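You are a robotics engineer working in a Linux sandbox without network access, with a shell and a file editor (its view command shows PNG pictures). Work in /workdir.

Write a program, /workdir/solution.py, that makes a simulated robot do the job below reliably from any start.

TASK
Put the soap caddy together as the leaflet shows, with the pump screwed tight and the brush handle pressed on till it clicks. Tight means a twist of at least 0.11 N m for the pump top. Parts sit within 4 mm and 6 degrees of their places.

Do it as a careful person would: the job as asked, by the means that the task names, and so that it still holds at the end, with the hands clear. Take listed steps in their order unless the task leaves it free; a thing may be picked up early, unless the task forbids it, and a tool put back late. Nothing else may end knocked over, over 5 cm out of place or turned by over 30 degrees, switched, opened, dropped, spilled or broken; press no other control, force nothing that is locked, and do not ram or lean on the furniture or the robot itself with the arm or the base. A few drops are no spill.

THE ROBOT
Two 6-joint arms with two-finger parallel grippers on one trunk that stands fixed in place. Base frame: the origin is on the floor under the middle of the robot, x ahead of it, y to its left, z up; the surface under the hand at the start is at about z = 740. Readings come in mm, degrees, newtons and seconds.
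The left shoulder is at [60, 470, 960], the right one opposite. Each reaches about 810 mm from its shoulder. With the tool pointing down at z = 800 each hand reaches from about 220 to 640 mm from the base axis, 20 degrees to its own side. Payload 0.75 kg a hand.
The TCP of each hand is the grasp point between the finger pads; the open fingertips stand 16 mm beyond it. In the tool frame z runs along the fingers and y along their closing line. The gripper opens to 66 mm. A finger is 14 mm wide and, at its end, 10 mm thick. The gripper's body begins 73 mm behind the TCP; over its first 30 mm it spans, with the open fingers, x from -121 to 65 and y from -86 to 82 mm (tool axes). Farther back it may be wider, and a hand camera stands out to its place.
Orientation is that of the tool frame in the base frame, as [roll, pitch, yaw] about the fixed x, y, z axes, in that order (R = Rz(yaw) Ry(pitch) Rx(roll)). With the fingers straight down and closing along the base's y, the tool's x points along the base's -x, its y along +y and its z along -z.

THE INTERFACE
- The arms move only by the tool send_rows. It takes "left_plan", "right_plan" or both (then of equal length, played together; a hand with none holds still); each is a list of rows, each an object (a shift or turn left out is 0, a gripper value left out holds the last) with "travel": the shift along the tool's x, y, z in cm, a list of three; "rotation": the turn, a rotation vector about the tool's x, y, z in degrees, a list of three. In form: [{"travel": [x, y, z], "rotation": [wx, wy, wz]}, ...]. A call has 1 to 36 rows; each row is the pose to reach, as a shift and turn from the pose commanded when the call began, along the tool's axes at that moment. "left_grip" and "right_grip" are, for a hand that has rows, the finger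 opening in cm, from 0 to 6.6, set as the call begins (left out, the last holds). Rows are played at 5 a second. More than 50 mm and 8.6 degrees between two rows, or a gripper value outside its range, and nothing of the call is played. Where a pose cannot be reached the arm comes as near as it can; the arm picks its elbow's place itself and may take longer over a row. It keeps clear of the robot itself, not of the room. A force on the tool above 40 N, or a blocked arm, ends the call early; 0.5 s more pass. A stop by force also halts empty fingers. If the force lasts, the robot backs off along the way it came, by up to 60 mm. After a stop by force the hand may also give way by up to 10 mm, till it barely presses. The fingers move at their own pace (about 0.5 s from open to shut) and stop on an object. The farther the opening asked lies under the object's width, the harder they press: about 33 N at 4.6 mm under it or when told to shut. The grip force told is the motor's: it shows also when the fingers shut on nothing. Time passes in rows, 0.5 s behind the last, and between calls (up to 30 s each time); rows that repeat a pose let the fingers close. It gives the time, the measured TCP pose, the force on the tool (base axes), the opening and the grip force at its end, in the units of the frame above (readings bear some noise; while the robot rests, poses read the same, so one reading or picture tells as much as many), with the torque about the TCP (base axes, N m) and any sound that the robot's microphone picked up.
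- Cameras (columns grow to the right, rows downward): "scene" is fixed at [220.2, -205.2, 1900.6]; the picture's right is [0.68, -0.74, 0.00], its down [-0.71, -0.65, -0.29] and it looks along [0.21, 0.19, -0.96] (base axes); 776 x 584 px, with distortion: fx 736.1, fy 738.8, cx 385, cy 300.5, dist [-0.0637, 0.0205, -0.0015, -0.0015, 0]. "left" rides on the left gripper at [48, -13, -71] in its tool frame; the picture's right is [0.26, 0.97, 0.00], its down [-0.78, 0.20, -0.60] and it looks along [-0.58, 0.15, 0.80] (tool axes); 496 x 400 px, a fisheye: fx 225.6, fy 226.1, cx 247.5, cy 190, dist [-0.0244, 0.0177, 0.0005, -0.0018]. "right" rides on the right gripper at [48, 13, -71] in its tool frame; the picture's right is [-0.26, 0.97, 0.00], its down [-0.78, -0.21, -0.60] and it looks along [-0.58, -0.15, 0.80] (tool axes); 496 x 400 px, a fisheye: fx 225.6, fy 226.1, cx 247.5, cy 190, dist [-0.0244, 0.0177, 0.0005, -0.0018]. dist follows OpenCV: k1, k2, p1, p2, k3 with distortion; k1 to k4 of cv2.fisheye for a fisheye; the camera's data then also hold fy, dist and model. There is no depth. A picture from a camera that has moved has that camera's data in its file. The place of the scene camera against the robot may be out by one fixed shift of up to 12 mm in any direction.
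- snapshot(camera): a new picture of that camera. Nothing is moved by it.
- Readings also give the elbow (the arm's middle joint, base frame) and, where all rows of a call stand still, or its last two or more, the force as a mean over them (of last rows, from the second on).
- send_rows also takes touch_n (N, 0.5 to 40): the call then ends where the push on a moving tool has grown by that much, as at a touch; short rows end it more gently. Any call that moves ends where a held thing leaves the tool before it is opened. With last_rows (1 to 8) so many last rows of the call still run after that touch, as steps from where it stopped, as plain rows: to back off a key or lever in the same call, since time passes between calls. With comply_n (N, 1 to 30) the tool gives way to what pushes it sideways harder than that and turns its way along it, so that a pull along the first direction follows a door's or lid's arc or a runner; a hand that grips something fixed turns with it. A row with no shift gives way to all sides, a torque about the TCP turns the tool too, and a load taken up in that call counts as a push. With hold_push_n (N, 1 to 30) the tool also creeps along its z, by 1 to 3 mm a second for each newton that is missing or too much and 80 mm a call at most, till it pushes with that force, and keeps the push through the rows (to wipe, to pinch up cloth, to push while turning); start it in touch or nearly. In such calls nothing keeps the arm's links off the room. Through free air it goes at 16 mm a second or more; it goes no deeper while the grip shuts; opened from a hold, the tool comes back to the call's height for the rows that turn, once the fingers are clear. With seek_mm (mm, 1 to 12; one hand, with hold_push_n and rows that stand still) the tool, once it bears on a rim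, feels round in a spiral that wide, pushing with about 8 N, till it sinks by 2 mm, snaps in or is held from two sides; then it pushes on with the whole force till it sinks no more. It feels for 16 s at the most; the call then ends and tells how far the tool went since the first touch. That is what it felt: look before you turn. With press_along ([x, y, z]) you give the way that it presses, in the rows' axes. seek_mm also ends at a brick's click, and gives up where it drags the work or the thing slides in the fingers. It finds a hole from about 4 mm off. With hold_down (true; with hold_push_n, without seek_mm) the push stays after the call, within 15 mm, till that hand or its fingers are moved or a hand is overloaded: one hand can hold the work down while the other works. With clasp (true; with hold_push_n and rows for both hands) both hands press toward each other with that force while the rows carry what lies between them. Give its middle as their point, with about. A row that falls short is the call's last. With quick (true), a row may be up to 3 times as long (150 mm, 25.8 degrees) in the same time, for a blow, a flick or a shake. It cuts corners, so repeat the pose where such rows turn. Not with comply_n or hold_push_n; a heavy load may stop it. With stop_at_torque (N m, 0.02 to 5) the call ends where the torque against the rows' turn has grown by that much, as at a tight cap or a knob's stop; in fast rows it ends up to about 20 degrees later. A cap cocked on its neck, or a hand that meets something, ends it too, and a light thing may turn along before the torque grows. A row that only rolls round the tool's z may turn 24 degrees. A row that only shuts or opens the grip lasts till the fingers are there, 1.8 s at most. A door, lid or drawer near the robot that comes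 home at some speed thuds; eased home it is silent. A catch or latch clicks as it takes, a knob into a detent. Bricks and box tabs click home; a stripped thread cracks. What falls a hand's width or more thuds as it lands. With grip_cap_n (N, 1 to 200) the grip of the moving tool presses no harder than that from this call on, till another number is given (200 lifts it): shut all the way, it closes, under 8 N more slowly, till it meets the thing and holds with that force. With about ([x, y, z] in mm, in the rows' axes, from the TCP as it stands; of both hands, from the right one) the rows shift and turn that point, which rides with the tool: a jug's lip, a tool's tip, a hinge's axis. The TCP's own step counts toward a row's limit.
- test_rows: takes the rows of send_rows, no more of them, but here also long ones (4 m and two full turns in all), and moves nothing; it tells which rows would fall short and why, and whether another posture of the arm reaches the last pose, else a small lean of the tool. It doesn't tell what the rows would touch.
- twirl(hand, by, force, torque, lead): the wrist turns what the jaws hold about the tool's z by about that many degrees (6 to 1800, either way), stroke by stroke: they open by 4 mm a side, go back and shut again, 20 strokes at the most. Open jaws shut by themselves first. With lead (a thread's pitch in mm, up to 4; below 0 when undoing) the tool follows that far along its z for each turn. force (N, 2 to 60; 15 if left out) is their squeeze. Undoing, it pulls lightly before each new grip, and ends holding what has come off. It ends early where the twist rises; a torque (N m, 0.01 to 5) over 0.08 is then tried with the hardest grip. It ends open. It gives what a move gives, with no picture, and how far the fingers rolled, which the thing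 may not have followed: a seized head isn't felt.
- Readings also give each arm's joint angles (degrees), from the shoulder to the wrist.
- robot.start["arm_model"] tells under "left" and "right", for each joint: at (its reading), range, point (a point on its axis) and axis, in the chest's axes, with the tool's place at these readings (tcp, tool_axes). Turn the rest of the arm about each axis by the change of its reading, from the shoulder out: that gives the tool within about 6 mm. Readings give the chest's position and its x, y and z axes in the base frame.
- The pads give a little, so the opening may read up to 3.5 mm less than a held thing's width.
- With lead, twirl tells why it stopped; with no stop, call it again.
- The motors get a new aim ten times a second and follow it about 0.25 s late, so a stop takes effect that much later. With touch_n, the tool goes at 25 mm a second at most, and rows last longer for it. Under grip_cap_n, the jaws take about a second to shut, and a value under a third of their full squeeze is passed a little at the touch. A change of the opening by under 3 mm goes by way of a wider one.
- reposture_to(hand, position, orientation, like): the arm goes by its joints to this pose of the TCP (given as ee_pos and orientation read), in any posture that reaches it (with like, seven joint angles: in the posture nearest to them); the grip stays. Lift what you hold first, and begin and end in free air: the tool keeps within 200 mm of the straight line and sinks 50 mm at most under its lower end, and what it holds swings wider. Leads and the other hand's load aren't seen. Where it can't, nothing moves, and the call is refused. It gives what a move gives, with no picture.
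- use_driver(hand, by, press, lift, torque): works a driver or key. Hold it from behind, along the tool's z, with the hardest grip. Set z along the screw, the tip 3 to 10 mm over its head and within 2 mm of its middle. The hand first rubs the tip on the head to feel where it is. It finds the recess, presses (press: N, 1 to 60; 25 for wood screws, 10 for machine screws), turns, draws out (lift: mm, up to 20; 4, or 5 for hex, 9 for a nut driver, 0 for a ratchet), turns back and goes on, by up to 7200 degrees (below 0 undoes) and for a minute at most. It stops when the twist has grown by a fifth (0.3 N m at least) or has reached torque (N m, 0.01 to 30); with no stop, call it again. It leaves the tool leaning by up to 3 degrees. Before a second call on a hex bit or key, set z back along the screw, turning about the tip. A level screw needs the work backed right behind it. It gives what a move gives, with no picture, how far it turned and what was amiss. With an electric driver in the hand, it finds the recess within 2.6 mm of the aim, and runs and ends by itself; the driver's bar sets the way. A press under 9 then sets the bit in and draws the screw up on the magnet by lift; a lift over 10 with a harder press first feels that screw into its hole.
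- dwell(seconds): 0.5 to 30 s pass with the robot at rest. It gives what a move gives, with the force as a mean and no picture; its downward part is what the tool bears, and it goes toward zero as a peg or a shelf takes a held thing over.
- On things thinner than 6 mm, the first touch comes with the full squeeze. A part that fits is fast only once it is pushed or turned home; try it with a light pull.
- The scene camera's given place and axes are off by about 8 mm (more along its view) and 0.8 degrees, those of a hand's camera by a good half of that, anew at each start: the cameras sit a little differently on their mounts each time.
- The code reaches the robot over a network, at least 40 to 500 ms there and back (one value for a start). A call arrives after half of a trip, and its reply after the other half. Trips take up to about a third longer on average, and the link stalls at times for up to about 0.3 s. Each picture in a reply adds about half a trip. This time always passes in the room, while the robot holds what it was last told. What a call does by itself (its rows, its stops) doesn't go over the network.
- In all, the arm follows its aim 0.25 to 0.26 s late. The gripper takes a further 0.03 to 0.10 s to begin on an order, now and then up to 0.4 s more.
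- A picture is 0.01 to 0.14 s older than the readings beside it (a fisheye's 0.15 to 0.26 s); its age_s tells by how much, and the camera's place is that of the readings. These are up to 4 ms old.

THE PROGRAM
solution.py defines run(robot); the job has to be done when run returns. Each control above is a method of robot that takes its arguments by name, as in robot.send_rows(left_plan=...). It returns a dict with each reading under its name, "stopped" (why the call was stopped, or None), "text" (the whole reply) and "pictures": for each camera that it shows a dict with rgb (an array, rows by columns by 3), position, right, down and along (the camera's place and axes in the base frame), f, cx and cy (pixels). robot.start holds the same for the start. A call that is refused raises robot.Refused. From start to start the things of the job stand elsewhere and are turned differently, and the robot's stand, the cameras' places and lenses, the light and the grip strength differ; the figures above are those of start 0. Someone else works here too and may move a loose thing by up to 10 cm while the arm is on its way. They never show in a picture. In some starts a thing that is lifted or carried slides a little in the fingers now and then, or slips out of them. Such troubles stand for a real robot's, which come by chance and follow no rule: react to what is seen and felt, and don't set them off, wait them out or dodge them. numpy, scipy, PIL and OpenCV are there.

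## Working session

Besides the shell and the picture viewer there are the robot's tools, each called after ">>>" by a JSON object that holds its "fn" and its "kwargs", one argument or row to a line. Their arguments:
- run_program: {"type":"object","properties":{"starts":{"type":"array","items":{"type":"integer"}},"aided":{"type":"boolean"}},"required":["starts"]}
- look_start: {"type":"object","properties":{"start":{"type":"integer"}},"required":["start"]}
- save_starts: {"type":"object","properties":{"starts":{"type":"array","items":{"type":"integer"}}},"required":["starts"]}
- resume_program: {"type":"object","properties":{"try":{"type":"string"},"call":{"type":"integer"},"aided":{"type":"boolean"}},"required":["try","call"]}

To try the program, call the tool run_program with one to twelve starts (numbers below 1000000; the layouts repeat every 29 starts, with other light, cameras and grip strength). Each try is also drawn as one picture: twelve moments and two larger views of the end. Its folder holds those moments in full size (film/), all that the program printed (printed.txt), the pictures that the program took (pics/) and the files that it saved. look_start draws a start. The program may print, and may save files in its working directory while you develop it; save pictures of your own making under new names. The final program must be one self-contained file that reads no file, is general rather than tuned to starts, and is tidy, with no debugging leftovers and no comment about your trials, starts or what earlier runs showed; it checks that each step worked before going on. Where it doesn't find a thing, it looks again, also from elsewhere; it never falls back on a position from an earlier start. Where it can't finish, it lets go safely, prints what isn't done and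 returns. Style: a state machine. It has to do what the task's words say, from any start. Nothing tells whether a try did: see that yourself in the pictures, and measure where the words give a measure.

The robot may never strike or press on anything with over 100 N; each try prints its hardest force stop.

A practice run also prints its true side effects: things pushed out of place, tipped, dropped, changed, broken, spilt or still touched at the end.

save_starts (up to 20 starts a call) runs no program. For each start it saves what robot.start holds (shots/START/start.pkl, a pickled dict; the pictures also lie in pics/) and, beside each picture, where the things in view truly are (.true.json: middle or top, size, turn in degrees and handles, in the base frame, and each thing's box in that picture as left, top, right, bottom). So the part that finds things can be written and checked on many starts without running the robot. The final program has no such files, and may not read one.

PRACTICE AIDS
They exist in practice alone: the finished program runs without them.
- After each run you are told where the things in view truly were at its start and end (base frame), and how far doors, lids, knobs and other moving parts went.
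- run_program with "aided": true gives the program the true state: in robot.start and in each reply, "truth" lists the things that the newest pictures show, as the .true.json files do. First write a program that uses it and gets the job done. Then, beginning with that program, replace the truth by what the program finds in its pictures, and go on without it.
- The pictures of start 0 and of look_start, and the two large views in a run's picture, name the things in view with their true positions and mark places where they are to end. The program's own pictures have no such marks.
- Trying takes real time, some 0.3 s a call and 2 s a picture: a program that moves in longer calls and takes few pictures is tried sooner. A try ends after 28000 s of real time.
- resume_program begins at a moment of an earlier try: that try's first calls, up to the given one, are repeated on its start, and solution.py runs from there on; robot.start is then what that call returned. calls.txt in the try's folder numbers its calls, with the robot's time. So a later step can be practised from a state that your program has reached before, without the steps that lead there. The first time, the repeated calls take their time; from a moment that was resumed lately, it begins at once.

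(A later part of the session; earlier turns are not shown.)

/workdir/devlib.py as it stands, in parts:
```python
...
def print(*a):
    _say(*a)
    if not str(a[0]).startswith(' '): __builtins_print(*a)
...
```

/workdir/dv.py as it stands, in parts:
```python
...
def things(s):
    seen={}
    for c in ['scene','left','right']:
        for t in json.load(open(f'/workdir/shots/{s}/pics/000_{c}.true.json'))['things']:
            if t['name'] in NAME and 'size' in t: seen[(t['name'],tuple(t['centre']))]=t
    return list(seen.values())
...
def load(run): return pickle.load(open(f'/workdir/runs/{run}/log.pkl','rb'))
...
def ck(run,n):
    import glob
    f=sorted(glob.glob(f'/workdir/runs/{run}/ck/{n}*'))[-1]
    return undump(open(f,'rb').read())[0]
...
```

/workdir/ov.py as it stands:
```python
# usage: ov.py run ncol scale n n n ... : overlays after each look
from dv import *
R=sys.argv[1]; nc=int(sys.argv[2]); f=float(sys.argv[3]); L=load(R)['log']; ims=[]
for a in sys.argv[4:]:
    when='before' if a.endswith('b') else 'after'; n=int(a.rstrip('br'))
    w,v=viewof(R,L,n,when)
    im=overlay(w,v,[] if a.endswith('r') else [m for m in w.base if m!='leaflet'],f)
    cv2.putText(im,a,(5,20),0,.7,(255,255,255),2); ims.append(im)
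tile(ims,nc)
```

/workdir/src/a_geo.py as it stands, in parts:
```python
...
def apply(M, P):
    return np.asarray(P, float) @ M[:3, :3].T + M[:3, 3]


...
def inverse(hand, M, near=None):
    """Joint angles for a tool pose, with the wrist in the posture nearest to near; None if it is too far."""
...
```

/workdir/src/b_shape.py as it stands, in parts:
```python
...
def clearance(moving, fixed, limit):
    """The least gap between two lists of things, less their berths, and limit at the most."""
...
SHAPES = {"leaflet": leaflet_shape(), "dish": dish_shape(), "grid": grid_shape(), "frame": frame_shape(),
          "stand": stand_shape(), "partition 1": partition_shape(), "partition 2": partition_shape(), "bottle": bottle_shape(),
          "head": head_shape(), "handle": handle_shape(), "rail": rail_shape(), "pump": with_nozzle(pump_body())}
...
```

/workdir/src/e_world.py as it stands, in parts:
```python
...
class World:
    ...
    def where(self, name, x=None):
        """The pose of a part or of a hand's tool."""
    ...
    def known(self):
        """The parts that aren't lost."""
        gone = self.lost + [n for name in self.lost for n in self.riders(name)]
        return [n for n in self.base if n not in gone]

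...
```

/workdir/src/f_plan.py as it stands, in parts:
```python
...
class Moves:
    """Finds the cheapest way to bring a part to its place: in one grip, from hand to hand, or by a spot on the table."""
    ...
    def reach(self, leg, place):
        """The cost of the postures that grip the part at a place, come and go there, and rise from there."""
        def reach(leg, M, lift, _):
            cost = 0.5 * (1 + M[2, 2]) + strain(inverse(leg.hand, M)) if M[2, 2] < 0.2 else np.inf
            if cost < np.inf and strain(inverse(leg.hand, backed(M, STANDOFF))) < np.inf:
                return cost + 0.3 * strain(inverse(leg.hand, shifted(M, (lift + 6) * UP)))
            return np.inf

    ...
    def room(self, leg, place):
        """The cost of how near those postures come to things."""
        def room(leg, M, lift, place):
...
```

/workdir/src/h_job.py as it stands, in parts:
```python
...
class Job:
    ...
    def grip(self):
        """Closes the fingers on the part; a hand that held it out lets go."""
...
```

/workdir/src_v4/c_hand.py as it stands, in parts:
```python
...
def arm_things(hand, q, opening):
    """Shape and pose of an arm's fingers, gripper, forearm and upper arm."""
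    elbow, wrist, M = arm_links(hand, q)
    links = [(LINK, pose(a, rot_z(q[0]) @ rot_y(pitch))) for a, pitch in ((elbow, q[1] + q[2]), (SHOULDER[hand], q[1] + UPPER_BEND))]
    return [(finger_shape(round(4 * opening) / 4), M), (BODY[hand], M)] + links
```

View /workdir/runs/040_start173/film.png

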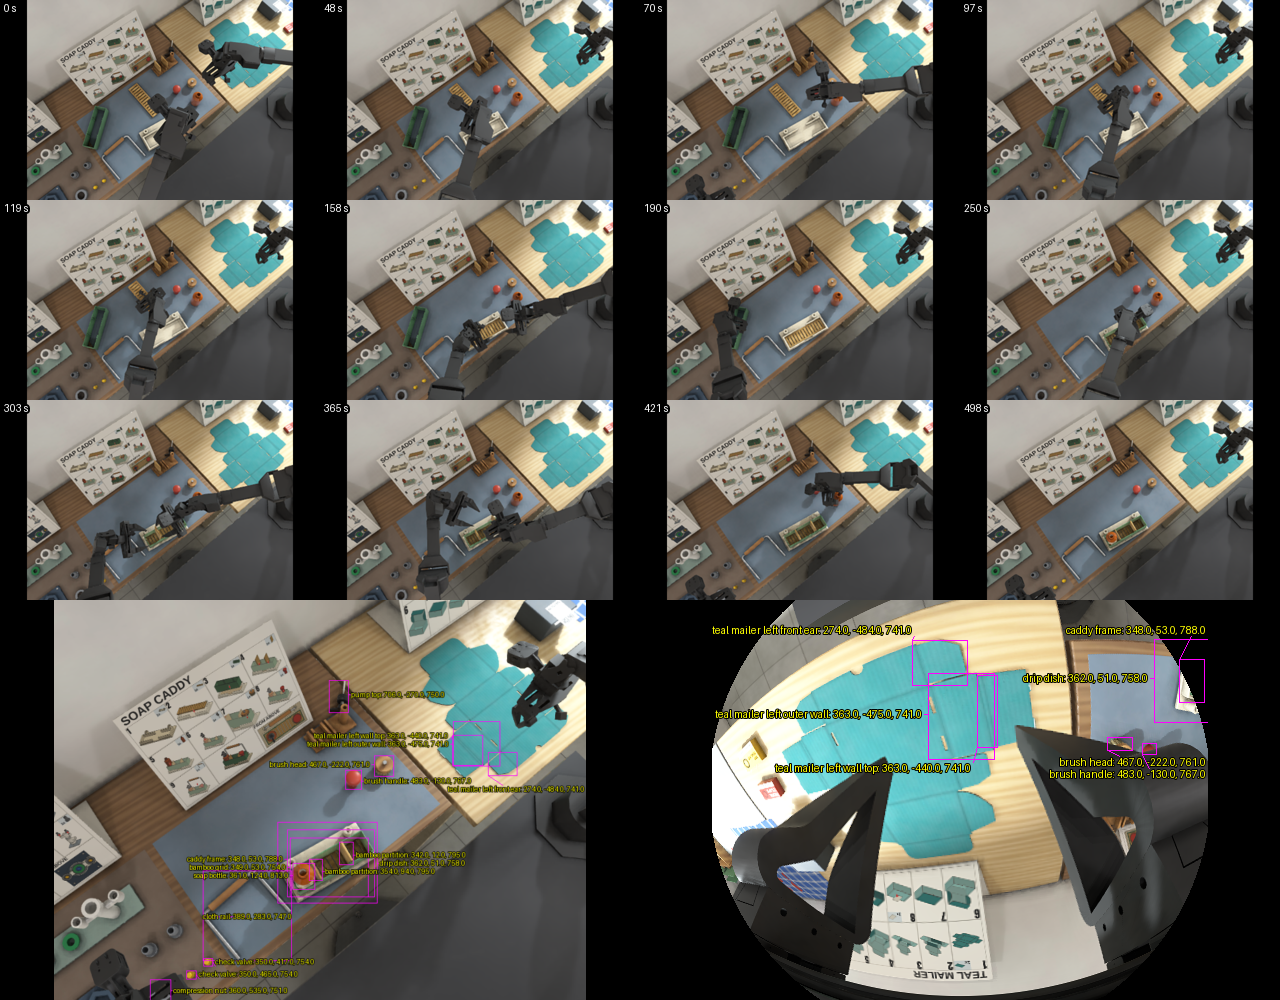

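```bash
cd /workdir; export OMP_NUM_THREADS=1 OPENBLAS_NUM_THREADS=1; cat > t16.py <<'E'
from dv import *
R='040_start173'; job=ck(R,'206_choose'); w=job.world; w.x=w.x; P=job.planner
print(P.area); M=w.where('pump'); print(M, apply(M,SHAPES['pump'].middle), apply(M,SHAPES['pump'].corners)[:,2].min())
L=load(R)['log']
print([t for e in L[-5:] for t in e['r'].get('truth',[]) if t['name']=='pump top'][-1])
P.bench_berth=25
m=Moves(P,'pump',[])
r=[(m.reach(l,m.source),l) for l in m.all]; ok=[l for c,l in r if c<np.inf]; print(len(ok))
for l in ok:
    N=M@l.grip.tool; q=inverse(l.hand,N); th=arm_things(l.hand,q,l.grip.opening)[:3]
    print(l.hand,l.grip.width,N[:3,2],N[:3,1],m.room(l,m.source),[round(clearance(th,[o],10),1) for o in m.obstacles if clearance(th,[o],10)<10], [i for i,o in enumerate(m.obstacles) if clearance(th,[o],10)<10])
print([n for n in w.known() if n!='pump'])
print([e['n'] for e in L if 'notes' in e and any('pump' in n for n in e['notes'])])
E
python t16.py; python ov.py 040_start5156 3 1.2 12 14 16 32r 34r 36r
```

```text
[[ 290.87 -302.51]
 [ 731.38  409.18]]
[[  -0.07   -0.7    -0.71  738.86]
 [   0.06   -0.71    0.7  -310.23]
 [  -1.      0.01    0.1   746.94]
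 [   0.      0.      0.      1.  ]] [ 710.48 -267.89  751.64] 737.7314854638005
{'name': 'pump top', 'centre': [706.0, -270.0, 750.0], 'size': [30.0, 51.0, 102.0], 'yaw': -150.0, 'tilt': 83, 'foot_top_z': [720.0, 779.0]}
117
right 29.5 [ 0.99  0.1  -0.07] [ 0.07 -0.06  1.  ] inf [np.float64(-2.1), np.float64(-12.2), np.float64(-71.4), np.float64(-14.3)] [4, 9, 11, 14]
right 29.5 [ 0.96  0.27 -0.05] [ 0.07 -0.06  1.  ] inf [np.float64(2.8), np.float64(-72.7), np.float64(-36.6)] [4, 11, 14]
right 29.5 [ 0.9   0.43 -0.04] [ 0.07 -0.06  1.  ] inf [np.float64(6.8), np.float64(-74.0), np.float64(-45.4)] [4, 11, 14]
right 29.5 [ 0.94 -0.25 -0.22] [0.25 0.13 0.96] inf [np.float64(-11.5), np.float64(6.4), np.float64(-23.2), np.float64(-58.7)] [4, 8, 9, 11]
right 29.5 [ 0.97 -0.08 -0.24] [0.25 0.13 0.96] inf [np.float64(-7.4), np.float64(-18.3), np.float64(-55.7), np.float64(6.6)] [4, 9, 11, 14]
right 29.5 [ 0.96  0.09 -0.26] [0.25 0.13 0.96] inf [np.float64(-0.6), np.float64(-4.5), np.float64(-53.2), np.float64(-1.6)] [4, 9, 11, 14]
right 29.5 [ 0.92  0.26 -0.28] [0.25 0.13 0.96] inf [np.float64(6.0), np.float64(-51.2), np.float64(-6.0)] [4, 11, 14]
right 29.5 [ 0.86  0.42 -0.28] [0.25 0.13 0.96] inf [np.float64(9.7), np.float64(-49.9), np.float64(-10.7)] [4, 11, 14]
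right 29.5 [ 0.77  0.57 -0.28] [0.25 0.13 0.96] inf [np.float64(-51.2), np.float64(-17.1)] [11, 14]
right 29.5 [ 0.66  0.7  -0.27] [0.25 0.13 0.96] inf [np.float64(-53.2), np.float64(-24.1)] [11, 14]
right 29.5 [ 0.9  -0.28 -0.33] [0.41 0.3  0.86] inf [np.float64(-18.5), np.float64(6.4), np.float64(-4.0), np.float64(-44.6)] [4, 8, 9, 11]
right 29.5 [ 0.91 -0.12 -0.4 ] [0.41 0.3  0.86] inf [np.float64(-14.3), np.float64(2.6), np.float64(-38.4)] [4, 9, 11]
right 29.5 [ 0.89  0.05 -0.45] [0.41 0.3  0.86] inf [np.float64(-5.3), np.float64(-33.0)] [4, 11]
right 29.5 [ 0.85  0.21 -0.48] [0.41 0.3  0.86] inf [np.float64(-0.1), np.float64(-28.5)] [4, 11]
right 29.5 [ 0.78  0.37 -0.51] [0.41 0.3  0.86] inf [np.float64(5.6), np.float64(-25.1)] [4, 11]
right 29.5 [ 0.68  0.52 -0.51] [0.41 0.3  0.86] inf [np.float64(-23.1)] [11]
right 29.5 [ 0.57  0.65 -0.5 ] [0.41 0.3  0.86] inf [np.float64(-25.7), np.float64(2.9)] [11, 14]
right 29.5 [ 0.44  0.76 -0.48] [0.41 0.3  0.86] inf [np.float64(-29.4), np.float64(-10.1)] [11, 14]
right 29.5 [ 0.8  -0.03 -0.6 ] [0.55 0.46 0.7 ] inf [np.float64(-12.8), np.float64(-16.7)] [4, 11]
right 29.5 [ 0.74  0.12 -0.66] [0.55 0.46 0.7 ] inf [np.float64(-11.4), np.float64(-16.5)] [4, 11]
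right 29.5 [ 0.66  0.28 -0.7 ] [0.55 0.46 0.7 ] inf [np.float64(-5.6), np.float64(-16.0)] [4, 11]
right 29.5 [ 0.56  0.42 -0.72] [0.55 0.46 0.7 ] inf [np.float64(1.3), np.float64(-15.3)] [4, 11]
right 29.5 [ 0.44  0.55 -0.71] [0.55 0.46 0.7 ] inf [np.float64(-15.7), np.float64(7.0)] [11, 14]
right 29.5 [ 0.31  0.66 -0.68] [0.55 0.46 0.7 ] inf [np.float64(-16.3), np.float64(-3.3)] [11, 14]
right 29.5 [ 0.76 -0.4  -0.52] [0.64 0.59 0.49] inf [np.float64(-20.2), np.float64(-11.9)] [4, 11]
right 29.5 [ 0.73 -0.27 -0.63] [0.64 0.59 0.49] inf [np.float64(-20.6), np.float64(-12.3)] [4, 11]
right 29.5 [ 0.68 -0.14 -0.72] [0.64 0.59 0.49] inf [np.float64(-17.2), np.float64(-12.4)] [4, 11]
right 29.5 [ 0.6   0.01 -0.8 ] [0.64 0.59 0.49] inf [np.float64(-15.6), np.float64(-12.1)] [4, 11]
right 29.5 [ 0.51  0.15 -0.85] [0.64 0.59 0.49] inf [np.float64(-14.0), np.float64(-11.6)] [4, 11]
right 29.5 [ 0.41  0.28 -0.87] [0.64 0.59 0.49] inf [np.float64(-4.1), np.float64(-10.7)] [4, 11]
right 29.5 [ 0.29  0.41 -0.87] [0.64 0.59 0.49] inf [np.float64(5.5), np.float64(-11.0)] [4, 11]
right 29.5 [ 0.61 -0.38 -0.69] [0.7  0.67 0.25] inf [np.float64(-22.3), np.float64(-6.2)] [4, 11]
right 29.5 [ 0.54 -0.26 -0.8 ] [0.7  0.67 0.25] inf [np.float64(-18.2), np.float64(-6.3)] [4, 11]
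right 29.5 [ 0.45 -0.14 -0.88] [0.7  0.67 0.25] inf [np.float64(-14.4), np.float64(-6.1)] [4, 11]
right 29.5 [ 0.35 -0.01 -0.94] [0.7  0.67 0.25] inf [np.float64(-13.0), np.float64(-5.5)] [4, 11]
right 29.5 [ 0.9   0.43 -0.04] [-0.07  0.06 -1.  ] inf [np.float64(0.4), np.float64(-73.8), np.float64(-15.3)] [9, 11, 14]
right 29.5 [ 0.96  0.27 -0.05] [-0.07  0.06 -1.  ] inf [np.float64(4.4), np.float64(-72.5)] [4, 11]
right 29.5 [ 0.99  0.1  -0.07] [-0.07  0.06 -1.  ] inf [np.float64(-3.8), np.float64(-12.2), np.float64(-71.3)] [4, 9, 11]
right 29.5 [ 0.66  0.7  -0.27] [-0.25 -0.13 -0.96] inf [np.float64(-53.1), np.float64(-11.9)] [11, 14]
right 29.5 [ 0.77  0.57 -0.28] [-0.25 -0.13 -0.96] inf [np.float64(-51.2), np.float64(-8.3)] [11, 14]
right 29.5 [ 0.86  0.42 -0.28] [-0.25 -0.13 -0.96] inf [np.float64(0.4), np.float64(-50.0), np.float64(2.2)] [9, 11, 14]
right 29.5 [ 0.92  0.26 -0.28] [-0.25 -0.13 -0.96] inf [np.float64(5.9), np.float64(-51.3)] [4, 11]
right 29.5 [ 0.96  0.09 -0.26] [-0.25 -0.13 -0.96] inf [np.float64(-0.6), np.float64(-4.5), np.float64(-53.4)] [4, 9, 11]
right 29.5 [ 0.97 -0.08 -0.24] [-0.25 -0.13 -0.96] inf [np.float64(-7.4), np.float64(-18.3), np.float64(-56.0)] [4, 9, 11]
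right 29.5 [ 0.94 -0.25 -0.22] [-0.25 -0.13 -0.96] inf [np.float64(-15.8), np.float64(6.4), np.float64(-23.2), np.float64(-59.1)] [4, 8, 9, 11]
right 29.5 [ 0.57  0.65 -0.5 ] [-0.41 -0.3  -0.86] inf [np.float64(-25.5), np.float64(4.0)] [11, 14]
right 29.5 [ 0.68  0.52 -0.51] [-0.41 -0.3  -0.86] inf [np.float64(-23.1)] [11]
right 29.5 [ 0.78  0.37 -0.51] [-0.41 -0.3  -0.86] inf [np.float64(9.8), np.float64(-25.3)] [4, 11]
right 29.5 [ 0.85  0.21 -0.48] [-0.41 -0.3  -0.86] inf [np.float64(0.8), np.float64(-28.9)] [4, 11]
right 29.5 [ 0.89  0.05 -0.45] [-0.41 -0.3  -0.86] inf [np.float64(-5.6), np.float64(-33.5)] [4, 11]
right 29.5 [ 0.91 -0.12 -0.4 ] [-0.41 -0.3  -0.86] inf [np.float64(-14.3), np.float64(2.6), np.float64(-39.1)] [4, 9, 11]
right 29.5 [ 0.9  -0.28 -0.33] [-0.41 -0.3  -0.86] inf [np.float64(-18.5), np.float64(6.4), np.float64(-4.0), np.float64(-45.4)] [4, 8, 9, 11]
right 29.5 [ 0.29  0.41 -0.87] [-0.64 -0.59 -0.49] inf [np.float64(-11.0)] [11]
right 29.5 [ 0.41  0.28 -0.87] [-0.64 -0.59 -0.49] inf [np.float64(8.5), np.float64(-10.7)] [4, 11]
right 29.5 [ 0.51  0.15 -0.85] [-0.64 -0.59 -0.49] inf [np.float64(-1.4), np.float64(-11.6)] [4, 11]
right 29.5 [ 0.6   0.01 -0.8 ] [-0.64 -0.59 -0.49] inf [np.float64(-11.1), np.float64(-12.1)] [4, 11]
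right 29.5 [ 0.68 -0.14 -0.72] [-0.64 -0.59 -0.49] inf [np.float64(-18.0), np.float64(-12.4)] [4, 11]
right 29.5 [ 0.73 -0.27 -0.63] [-0.64 -0.59 -0.49] inf [np.float64(-20.6), np.float64(-12.3)] [4, 11]
right 29.5 [ 0.76 -0.4  -0.52] [-0.64 -0.59 -0.49] inf [np.float64(-20.1), np.float64(-35.7)] [4, 11]
right 29.5 [ 0.35 -0.01 -0.94] [-0.7  -0.67 -0.25] inf [np.float64(-2.8), np.float64(-5.5)] [4, 11]
right 29.5 [ 0.45 -0.14 -0.88] [-0.7  -0.67 -0.25] inf [np.float64(-11.6), np.float64(-6.1)] [4, 11]
right 29.5 [ 0.54 -0.26 -0.8 ] [-0.7  -0.67 -0.25] inf [np.float64(-19.9), np.float64(-6.3)] [4, 11]
right 29.5 [ 0.61 -0.38 -0.69] [-0.7  -0.67 -0.25] inf [np.float64(-22.3), np.float64(-8.7)] [4, 11]
right 5 [ 0.97  0.   -0.26] [0.25 0.13 0.96] inf [np.float64(-14.2), np.float64(1.8), np.float64(-55.7), np.float64(-2.3)] [4, 9, 11, 14]
right 5 [ 0.92  0.26 -0.28] [0.25 0.13 0.96] inf [np.float64(1.3), np.float64(-52.5), np.float64(-8.4)] [4, 11, 14]
right 5 [ 0.82  0.5  -0.28] [0.25 0.13 0.96] inf [np.float64(-51.8), np.float64(-15.1)] [11, 14]
right 5 [ 0.66  0.7  -0.27] [0.25 0.13 0.96] inf [np.float64(-54.6), np.float64(-25.4)] [11, 14]
right 5 [ 0.9  -0.04 -0.42] [0.41 0.3  0.86] inf [np.float64(-16.9), np.float64(-36.1)] [4, 11]
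right 5 [ 0.85  0.21 -0.48] [0.41 0.3  0.86] inf [np.float64(-5.9), np.float64(-28.8)] [4, 11]
right 5 [ 0.73  0.45 -0.51] [0.41 0.3  0.86] inf [np.float64(10.0), np.float64(-23.9), np.float64(6.2)] [4, 11, 14]
right 5 [ 0.57  0.65 -0.5 ] [0.41 0.3  0.86] inf [np.float64(-25.8), np.float64(-13.7)] [11, 14]
right 5 [ 0.82 -0.11 -0.57] [0.55 0.46 0.7 ] inf [np.float64(-16.5), np.float64(-13.2)] [4, 11]
right 5 [ 0.74  0.12 -0.66] [0.55 0.46 0.7 ] inf [np.float64(-12.7), np.float64(-7.3)] [4, 11]
right 5 [ 0.61  0.35 -0.71] [0.55 0.46 0.7 ] inf [np.float64(3.6), np.float64(-6.2), np.float64(5.9)] [4, 11, 14]
right 5 [ 0.44  0.55 -0.71] [0.55 0.46 0.7 ] inf [np.float64(-6.2), np.float64(-6.8)] [11, 14]
right 5 [ 0.7  -0.2  -0.68] [0.64 0.59 0.49] inf [np.float64(-17.4), np.float64(-5.6)] [4, 11]
right 5 [ 0.6   0.01 -0.8 ] [0.64 0.59 0.49] inf [np.float64(-17.4), np.float64(-4.8)] [4, 11]
right 5 [ 0.46  0.21 -0.86] [0.64 0.59 0.49] inf [np.float64(1.1), np.float64(-3.5)] [4, 11]
right 5 [ 0.58 -0.32 -0.75] [0.7  0.67 0.25] inf [np.float64(-19.1), np.float64(-2.2)] [4, 11]
right 5 [ 0.45 -0.14 -0.88] [0.7  0.67 0.25] inf [np.float64(-17.1), np.float64(-1.3)] [4, 11]
right 5 [ 0.97  0.   -0.26] [-0.25 -0.13 -0.96] inf [np.float64(-4.6), np.float64(1.8), np.float64(-56.0)] [4, 9, 11]
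right 5 [ 0.92  0.26 -0.28] [-0.25 -0.13 -0.96] inf [np.float64(-52.6), np.float64(4.9)] [11, 14]
right 5 [ 0.82  0.5  -0.28] [-0.25 -0.13 -0.96] inf [np.float64(-51.7), np.float64(-13.5)] [11, 14]
right 5 [ 0.66  0.7  -0.27] [-0.25 -0.13 -0.96] inf [np.float64(-54.4), np.float64(-21.9)] [11, 14]
right 5 [ 0.9  -0.04 -0.42] [-0.41 -0.3  -0.86] inf [np.float64(-9.1), np.float64(-36.7)] [4, 11]
right 5 [ 0.85  0.21 -0.48] [-0.41 -0.3  -0.86] inf [np.float64(-29.1)] [11]
right 5 [ 0.73  0.45 -0.51] [-0.41 -0.3  -0.86] inf [np.float64(-24.0), np.float64(2.2)] [11, 14]
right 5 [ 0.57  0.65 -0.5 ] [-0.41 -0.3  -0.86] inf [np.float64(-25.7), np.float64(-12.3)] [11, 14]
right 5 [ 0.7  -0.2  -0.68] [-0.64 -0.59 -0.49] inf [np.float64(-22.5), np.float64(-5.6)] [4, 11]
right 5 [ 0.6   0.01 -0.8 ] [-0.64 -0.59 -0.49] inf [np.float64(-3.2), np.float64(-4.8)] [4, 11]
right 5 [ 0.46  0.21 -0.86] [-0.64 -0.59 -0.49] inf [np.float64(-3.5)] [11]
right 5 [ 0.58 -0.32 -0.75] [-0.7  -0.67 -0.25] inf [np.float64(-22.9), np.float64(-2.2)] [4, 11]
right 5 [ 0.45 -0.14 -0.88] [-0.7  -0.67 -0.25] inf [np.float64(-3.3), np.float64(-1.3)] [4, 11]
right 5 [ 0.97  0.   -0.26] [0.25 0.13 0.96] inf [np.float64(-7.4), np.float64(-58.0), np.float64(-6.4)] [4, 11, 14]
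right 5 [ 0.92  0.26 -0.28] [0.25 0.13 0.96] inf [np.float64(-54.8), np.float64(-11.5)] [11, 14]
right 5 [ 0.82  0.5  -0.28] [0.25 0.13 0.96] inf [np.float64(-54.0), np.float64(-17.3)] [11, 14]
right 5 [ 0.9  -0.04 -0.42] [0.41 0.3  0.86] inf [np.float64(-13.1), np.float64(-38.4)] [4, 11]
right 5 [ 0.85  0.21 -0.48] [0.41 0.3  0.86] inf [np.float64(8.7), np.float64(-31.0)] [4, 11]
right 5 [ 0.73  0.45 -0.51] [0.41 0.3  0.86] inf [np.float64(-26.2), np.float64(-10.1)] [11, 14]
right 5 [ 0.57  0.65 -0.5 ] [0.41 0.3  0.86] inf [np.float64(-28.1), np.float64(-30.5)] [11, 14]
right 5 [ 0.82 -0.11 -0.57] [0.55 0.46 0.7 ] inf [np.float64(-14.3), np.float64(-15.5)] [4, 11]
right 5 [ 0.74  0.12 -0.66] [0.55 0.46 0.7 ] inf [np.float64(1.8), np.float64(-9.6)] [4, 11]
right 5 [ 0.61  0.35 -0.71] [0.55 0.46 0.7 ] inf [np.float64(-8.5), np.float64(-6.1)] [11, 14]
right 5 [ 0.44  0.55 -0.71] [0.55 0.46 0.7 ] inf [np.float64(-8.5), np.float64(-16.9)] [11, 14]
right 5 [ 0.7  -0.2  -0.68] [0.64 0.59 0.49] inf [np.float64(-13.8), np.float64(-7.9)] [4, 11]
right 5 [ 0.6   0.01 -0.8 ] [0.64 0.59 0.49] inf [np.float64(-2.3), np.float64(-7.1)] [4, 11]
right 5 [ 0.46  0.21 -0.86] [0.64 0.59 0.49] inf [np.float64(-5.8)] [11]
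right 5 [ 0.97  0.   -0.26] [-0.25 -0.13 -0.96] inf [np.float64(-12.2), np.float64(-58.3)] [4, 11]
right 5 [ 0.92  0.26 -0.28] [-0.25 -0.13 -0.96] inf [np.float64(2.9), np.float64(-54.9), np.float64(-10.2)] [4, 11, 14]
right 5 [ 0.82  0.5  -0.28] [-0.25 -0.13 -0.96] inf [np.float64(-54.0), np.float64(-21.9)] [11, 14]
right 5 [ 0.9  -0.04 -0.42] [-0.41 -0.3  -0.86] inf [np.float64(-12.5), np.float64(-39.0)] [4, 11]
right 5 [ 0.85  0.21 -0.48] [-0.41 -0.3  -0.86] inf [np.float64(3.0), np.float64(-31.4), np.float64(6.1)] [4, 11, 14]
right 5 [ 0.73  0.45 -0.51] [-0.41 -0.3  -0.86] inf [np.float64(-26.3), np.float64(-8.4)] [11, 14]
right 5 [ 0.74  0.12 -0.66] [-0.55 -0.46 -0.7 ] inf [np.float64(-6.5), np.float64(-9.6)] [4, 11]
right 5 [ 0.7  -0.2  -0.68] [-0.64 -0.59 -0.49] inf [np.float64(-15.1), np.float64(-7.9)] [4, 11]
right 5 [ 0.6   0.01 -0.8 ] [-0.64 -0.59 -0.49] inf [np.float64(-15.4), np.float64(-7.1)] [4, 11]
right 5 [ 0.46  0.21 -0.86] [-0.64 -0.59 -0.49] inf [np.float64(7.0), np.float64(-5.8)] [4, 11]
['leaflet', 'dish', 'frame', 'grid', 'stand', 'partition 1', 'partition 2', 'bottle', 'handle', 'head', 'rail']
[16, 94, 96, 133, 135, 137, 142]
```

View /workdir/v/a.png

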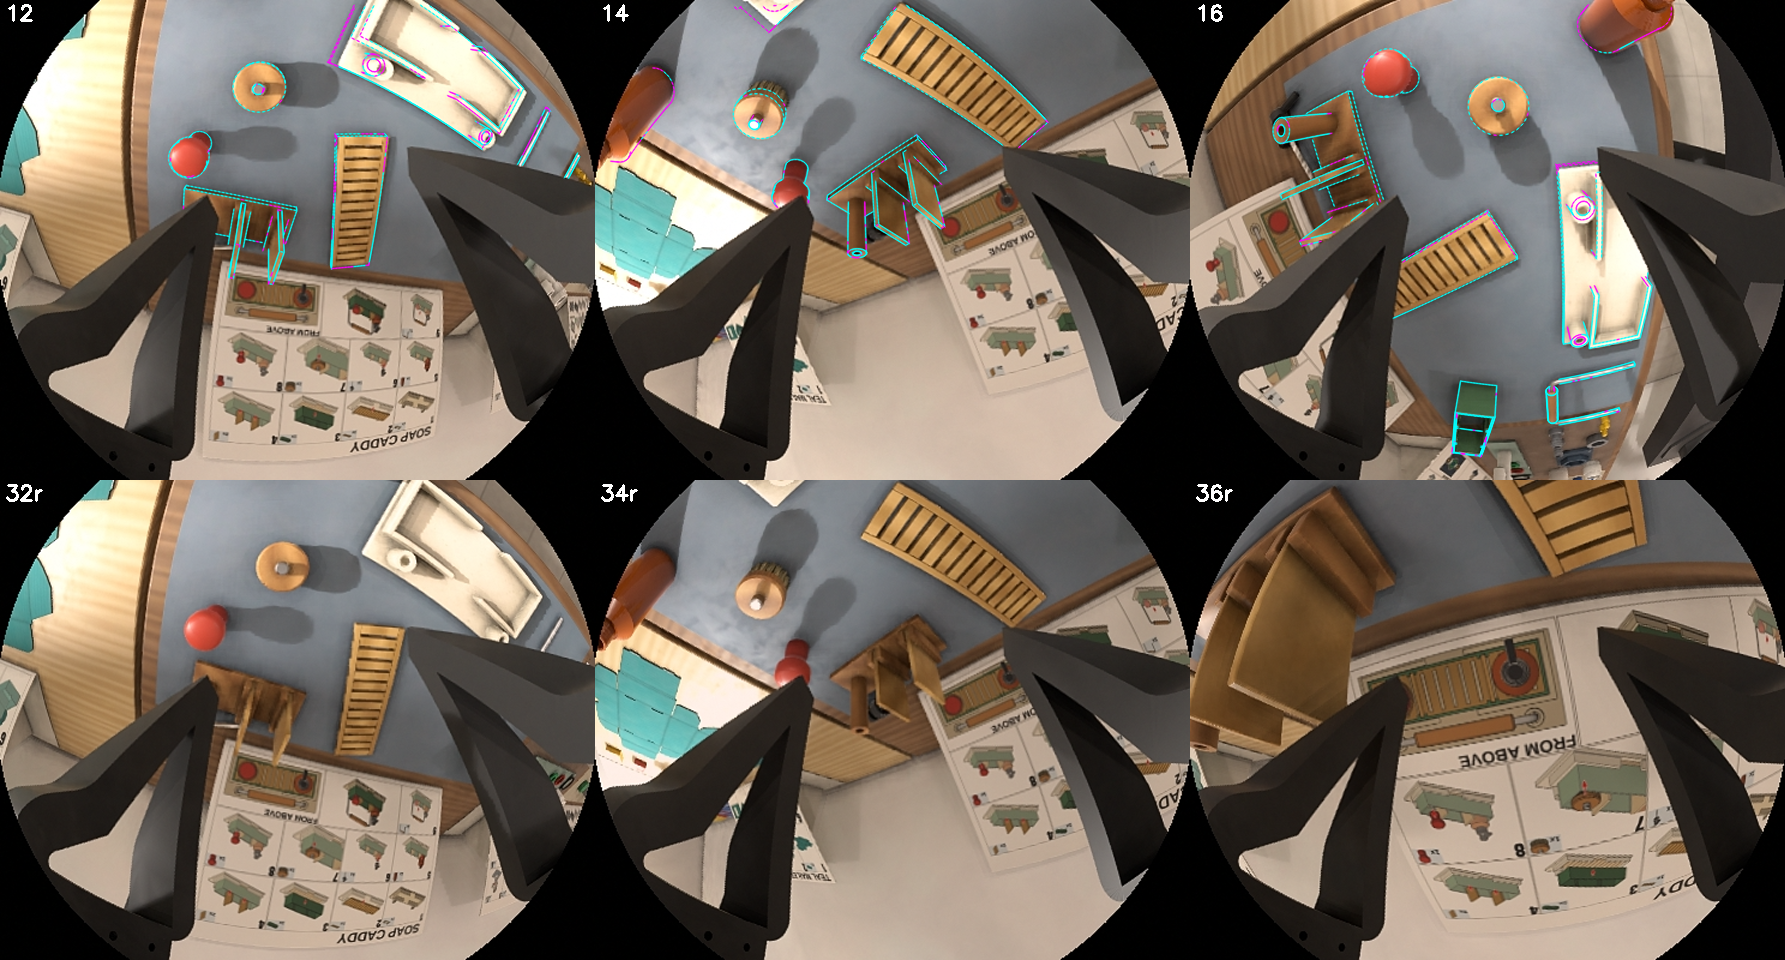

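```bash
cd /workdir; export OMP_NUM_THREADS=1 OPENBLAS_NUM_THREADS=1; python - <<'E'
from dv import *
import os,collections
D=collections.defaultdict(list)
for s in sorted(map(int,os.listdir('shots'))):
    T={t['name']:t for t in things(s)}
    p=T.get('pump top'); st=T.get('parts stand')
    D[s%29].append((s,p and (tuple(int(v) for v in p['centre']),int(p['yaw']),p['tilt']),st and (tuple(int(v) for v in st['centre'][:2]),int(st['yaw']))))
for k in sorted(D): print(k,set(d[1] for d in D[k]),set(d[2] for d in D[k]))
E
grep -v -E '^    arrive|^   look' runs/037_start86/trace.txt | cut -c1-180 | grep -E 'approach pump|^In |Giving|together'; grep -v -E '^    arrive' runs/037_start5156/trace.txt | cut -c1-180 | sed -n 1,25p
```

```text
0 {((624, 100, 759), -119, 99)} {None}
1 {((435, 24, 764), 151, 99)} {None, ((559, -76), -93)}
2 {((665, -159, 756), -159, 99), ((666, -159, 756), -159, 99)} {None, ((615, -67), -108)}
3 {((661, -219, 756), 45, 99), ((662, -218, 756), 45, 99)} {((624, -132), -95)}
4 {((524, 2, 764), -26, 99)} {((559, -291), -81)}
5 {((716, -287, 756), 170, 99), ((716, -288, 756), 170, 99)} {None, ((615, -203), -85)}
6 {((534, 90, 763), -80, 99)} {None, ((538, -117), -125)}
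7 {((430, -213, 756), -119, 99)} {None, ((624, -106), -89), ((624, -105), -89)}
8 {((410, 10, 756), -38, 99)} {None, ((565, -87), -98), ((565, -86), -98)}
9 {((386, -126, 756), 60, 99)} {None, ((572, -102), -83)}
10 {((546, 38, 752), -52, 83)} {((623, -245), -85)}
11 {((615, 22, 756), -136, 99)} {None, ((597, -175), -101)}
12 {((467, -277, 756), -131, 99)} {None, ((637, -200), -109), ((636, -200), -109)}
13 {((596, -146, 756), 136, 99)} {((600, -286), -84)}
14 {((609, -359, 756), 119, 99)} {None, ((619, -236), -85)}
15 {((627, -329, 757), 92, 99)} {((549, -253), -91)}
16 {((482, -80, 756), -100, 99), ((482, -81, 756), -100, 99)} {((574, -203), -87)}
17 {((513, 35, 756), 94, 99)} {((602, -50), -83)}
18 {((550, -98, 764), -136, 99), ((549, -99, 764), -136, 99)} {None, ((618, -245), -92), ((618, -246), -92)}
19 {((520, 150, 764), 55, 99), ((520, 151, 764), 55, 99)} {None, ((616, -80), -93), ((616, -79), -93)}
20 {((583, -259, 756), -82, 99), ((582, -260, 756), -82, 99)} {None, ((660, -155), -90)}
21 {((471, -250, 756), 86, 99)} {None, ((665, -219), -100)}
22 {((429, -32, 756), 46, 99)} {((565, -207), -68)}
23 {((607, -249, 756), 65, 99)} {((565, -201), -90), ((565, -202), -90)}
24 {((559, -198, 756), -49, 99), ((560, -198, 756), -49, 99)} {((555, -89), -90)}
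25 {((527, 76, 752), -87, 83)} {((554, -117), -78)}
26 {((497, 174, 752), -9, 83)} {None, ((564, -76), -79)}
27 {((361, -317, 756), -101, 99)} {((618, -252), -98)}
28 {((706, -270, 749), -150, 83)} {None, ((639, -180), -91)}
241 approach pump t=644 real=1114 right cost 9.7 z [-0.7  0.7 -0.3] at [ 7.9 -7.9 41. ] w 5 to None False
264 approach pump t=696 real=1166 right cost 1.7 z [-1.   0.3 -0.2] at [ 6.2 -1.7 67.1] w 29.5 to bottle False
The soap caddy is together.
0 survey None t=0 real=0
3 calibrate None t=10 real=212
   look 5 left 3.1s dish 0.89/2 frame 0.95/1 rail 0.98/0
   look 7 left 1.2s frame 0.95/5 rail 1.00/1 grid 1.00/2
   look 9 left 1.4s frame 0.98/1 dish 0.91/0 rail 0.97/0 grid 0.95/1 stand 0.84/0 bottle 0.92/1
   look 12 right 0.9s dish 0.81/6 grid 0.85/12 stand 0.88/8 head 0.98/13 p1 0.65/1 p2 0.68/1 handle 1.00/4
   look 14 right 0.9s grid 0.89/8 stand 0.61/4 head 0.99/18 p1 0.97/9 p2 0.86/1
   look 16 right 2.6s dish 0.84/9 stand 0.88/8 grid 0.92/3 frame 0.76/0 rail 0.82/8 head 0.99/8 handle 0.99/6 p2 0.66/1
17 choose None t=93 real=302
17 seek None t=93 real=302
   look 20 left 0.5s dish 0.89/1 frame 0.97/2 rail 0.99/0 grid 1.00/2
   look 22 left 1.7s frame 0.95/1 rail 0.99/1 grid 1.00/2
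   look 24 left 3.3s frame 0.97/1 dish 0.90/0 rail 0.99/0 grid 0.96/1 stand 0.83/2 bottle 0.93/1
   look 27 right 0.7s dish 0.80/2 grid 0.90/16 stand 0.95/4 head 0.99/3 p1 0.96/2 handle 0.99/1
   look 29 right 0.9s grid 0.97/3 stand 0.90/6 head 0.95/7 p2 0.92/11 p1 0.94/8
   look 33 right 0.9s frame 0.82/10 stand 0.94/4 grid 0.37/1 p1 0.40/0
   look 34 left 0.3s grid 0.97/1 stand 0.92/0
   adopt pump [0.43, 0.21, 0.19, 0.18, 0.18, 0.18] False
   look 38 right 1.2s dish 0.82/3 stand 0.96/10 grid 0.95/1 frame 0.87/7 rail 0.94/3 head 0.99/3 handle 0.98/0 p2 0.86/4
   look 42 right 2.3s stand 0.60/5 p2 0.63/3 p1 0.74/1
   look 43 left 2.6s dish 0.80/4 grid 0.76/3 stand 0.57/1 p1 0.73/20 p2 0.91/2 bottle 0.96/1
   adopt pump [0.7, 0.31, 0.38, 0.29, 0.39, 0.4] [-0.1  8.9 -8.5  6.  -0.5  3.6]
43 choose pump t=210 real=522
   review dish 0.54
44 approach grid t=210 real=531 right cost 1.8 z [ 0.3  0.  -1. ] at [-4.5  0.  18. ] w 57.8 to dish False
```

```bash
cd /workdir; ls; wc -l src/*.py; ls runs | tail -15
```

```text
__pycache__
ba.py
ba0.pkl
ba1.pkl
ba2.pkl
ba2.py
ba3.pkl
ba3.py
ba4.pkl
bav.py
chk.py
cm.py
cpix.pkl
cpix2.pkl
cs2.py
cs3.py
cstat.pkl
cstat.py
dev.json
devlib.py
dump.py
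dv.py
e1.py
e10.py
e2.py
e3.py
e4.py
e5.py
e6.py
e7.py
e8.py
e9.py
ed.py
ent.py
exp1.py
exp2.py
exp3.py
exp4.py
explib.py
fing.pkl
fing.py
fing2.py
geo.py
jc.py
kin.py
ks.py
mdl.py
mk.sh
mont.py
mv.py
ov.py
ov2.py
p0.txt
p1.txt
parts0.py
pics
pumps.py
pumps0.pkl
pumps1.pkl
rd.py
runs
shots
show.py
solution.py
src
src_v1
src_v2
src_v3
src_v4
st.py
start0
t.py
t1.py
t10.py
t11.py
t12.py
t13.py
t14.py
t15.py
t16.py
t2.py
t3.py
t4.py
t5.py
t6.py
t7.py
t8.py
t9.py
tc.py
tf.py
tk.py
tp.py
tp2.py
tp3.py
tr.py
ts.py
tx.py
v
vd.py
vd1.pkl
vd2.pkl
vd2.py
   178 src/a_geo.py
   287 src/b_shape.py
    48 src/c_hand.py
   241 src/d_view.py
   516 src/e_world.py
   527 src/f_plan.py
   260 src/g_arm.py
   621 src/h_job.py
  2678 total
039_start165
039_start167
039_start169
039_start170
039_start171
040_start116
040_start124
040_start135
040_start172
040_start173
040_start174
040_start175
040_start176
040_start31
040_start5156
```

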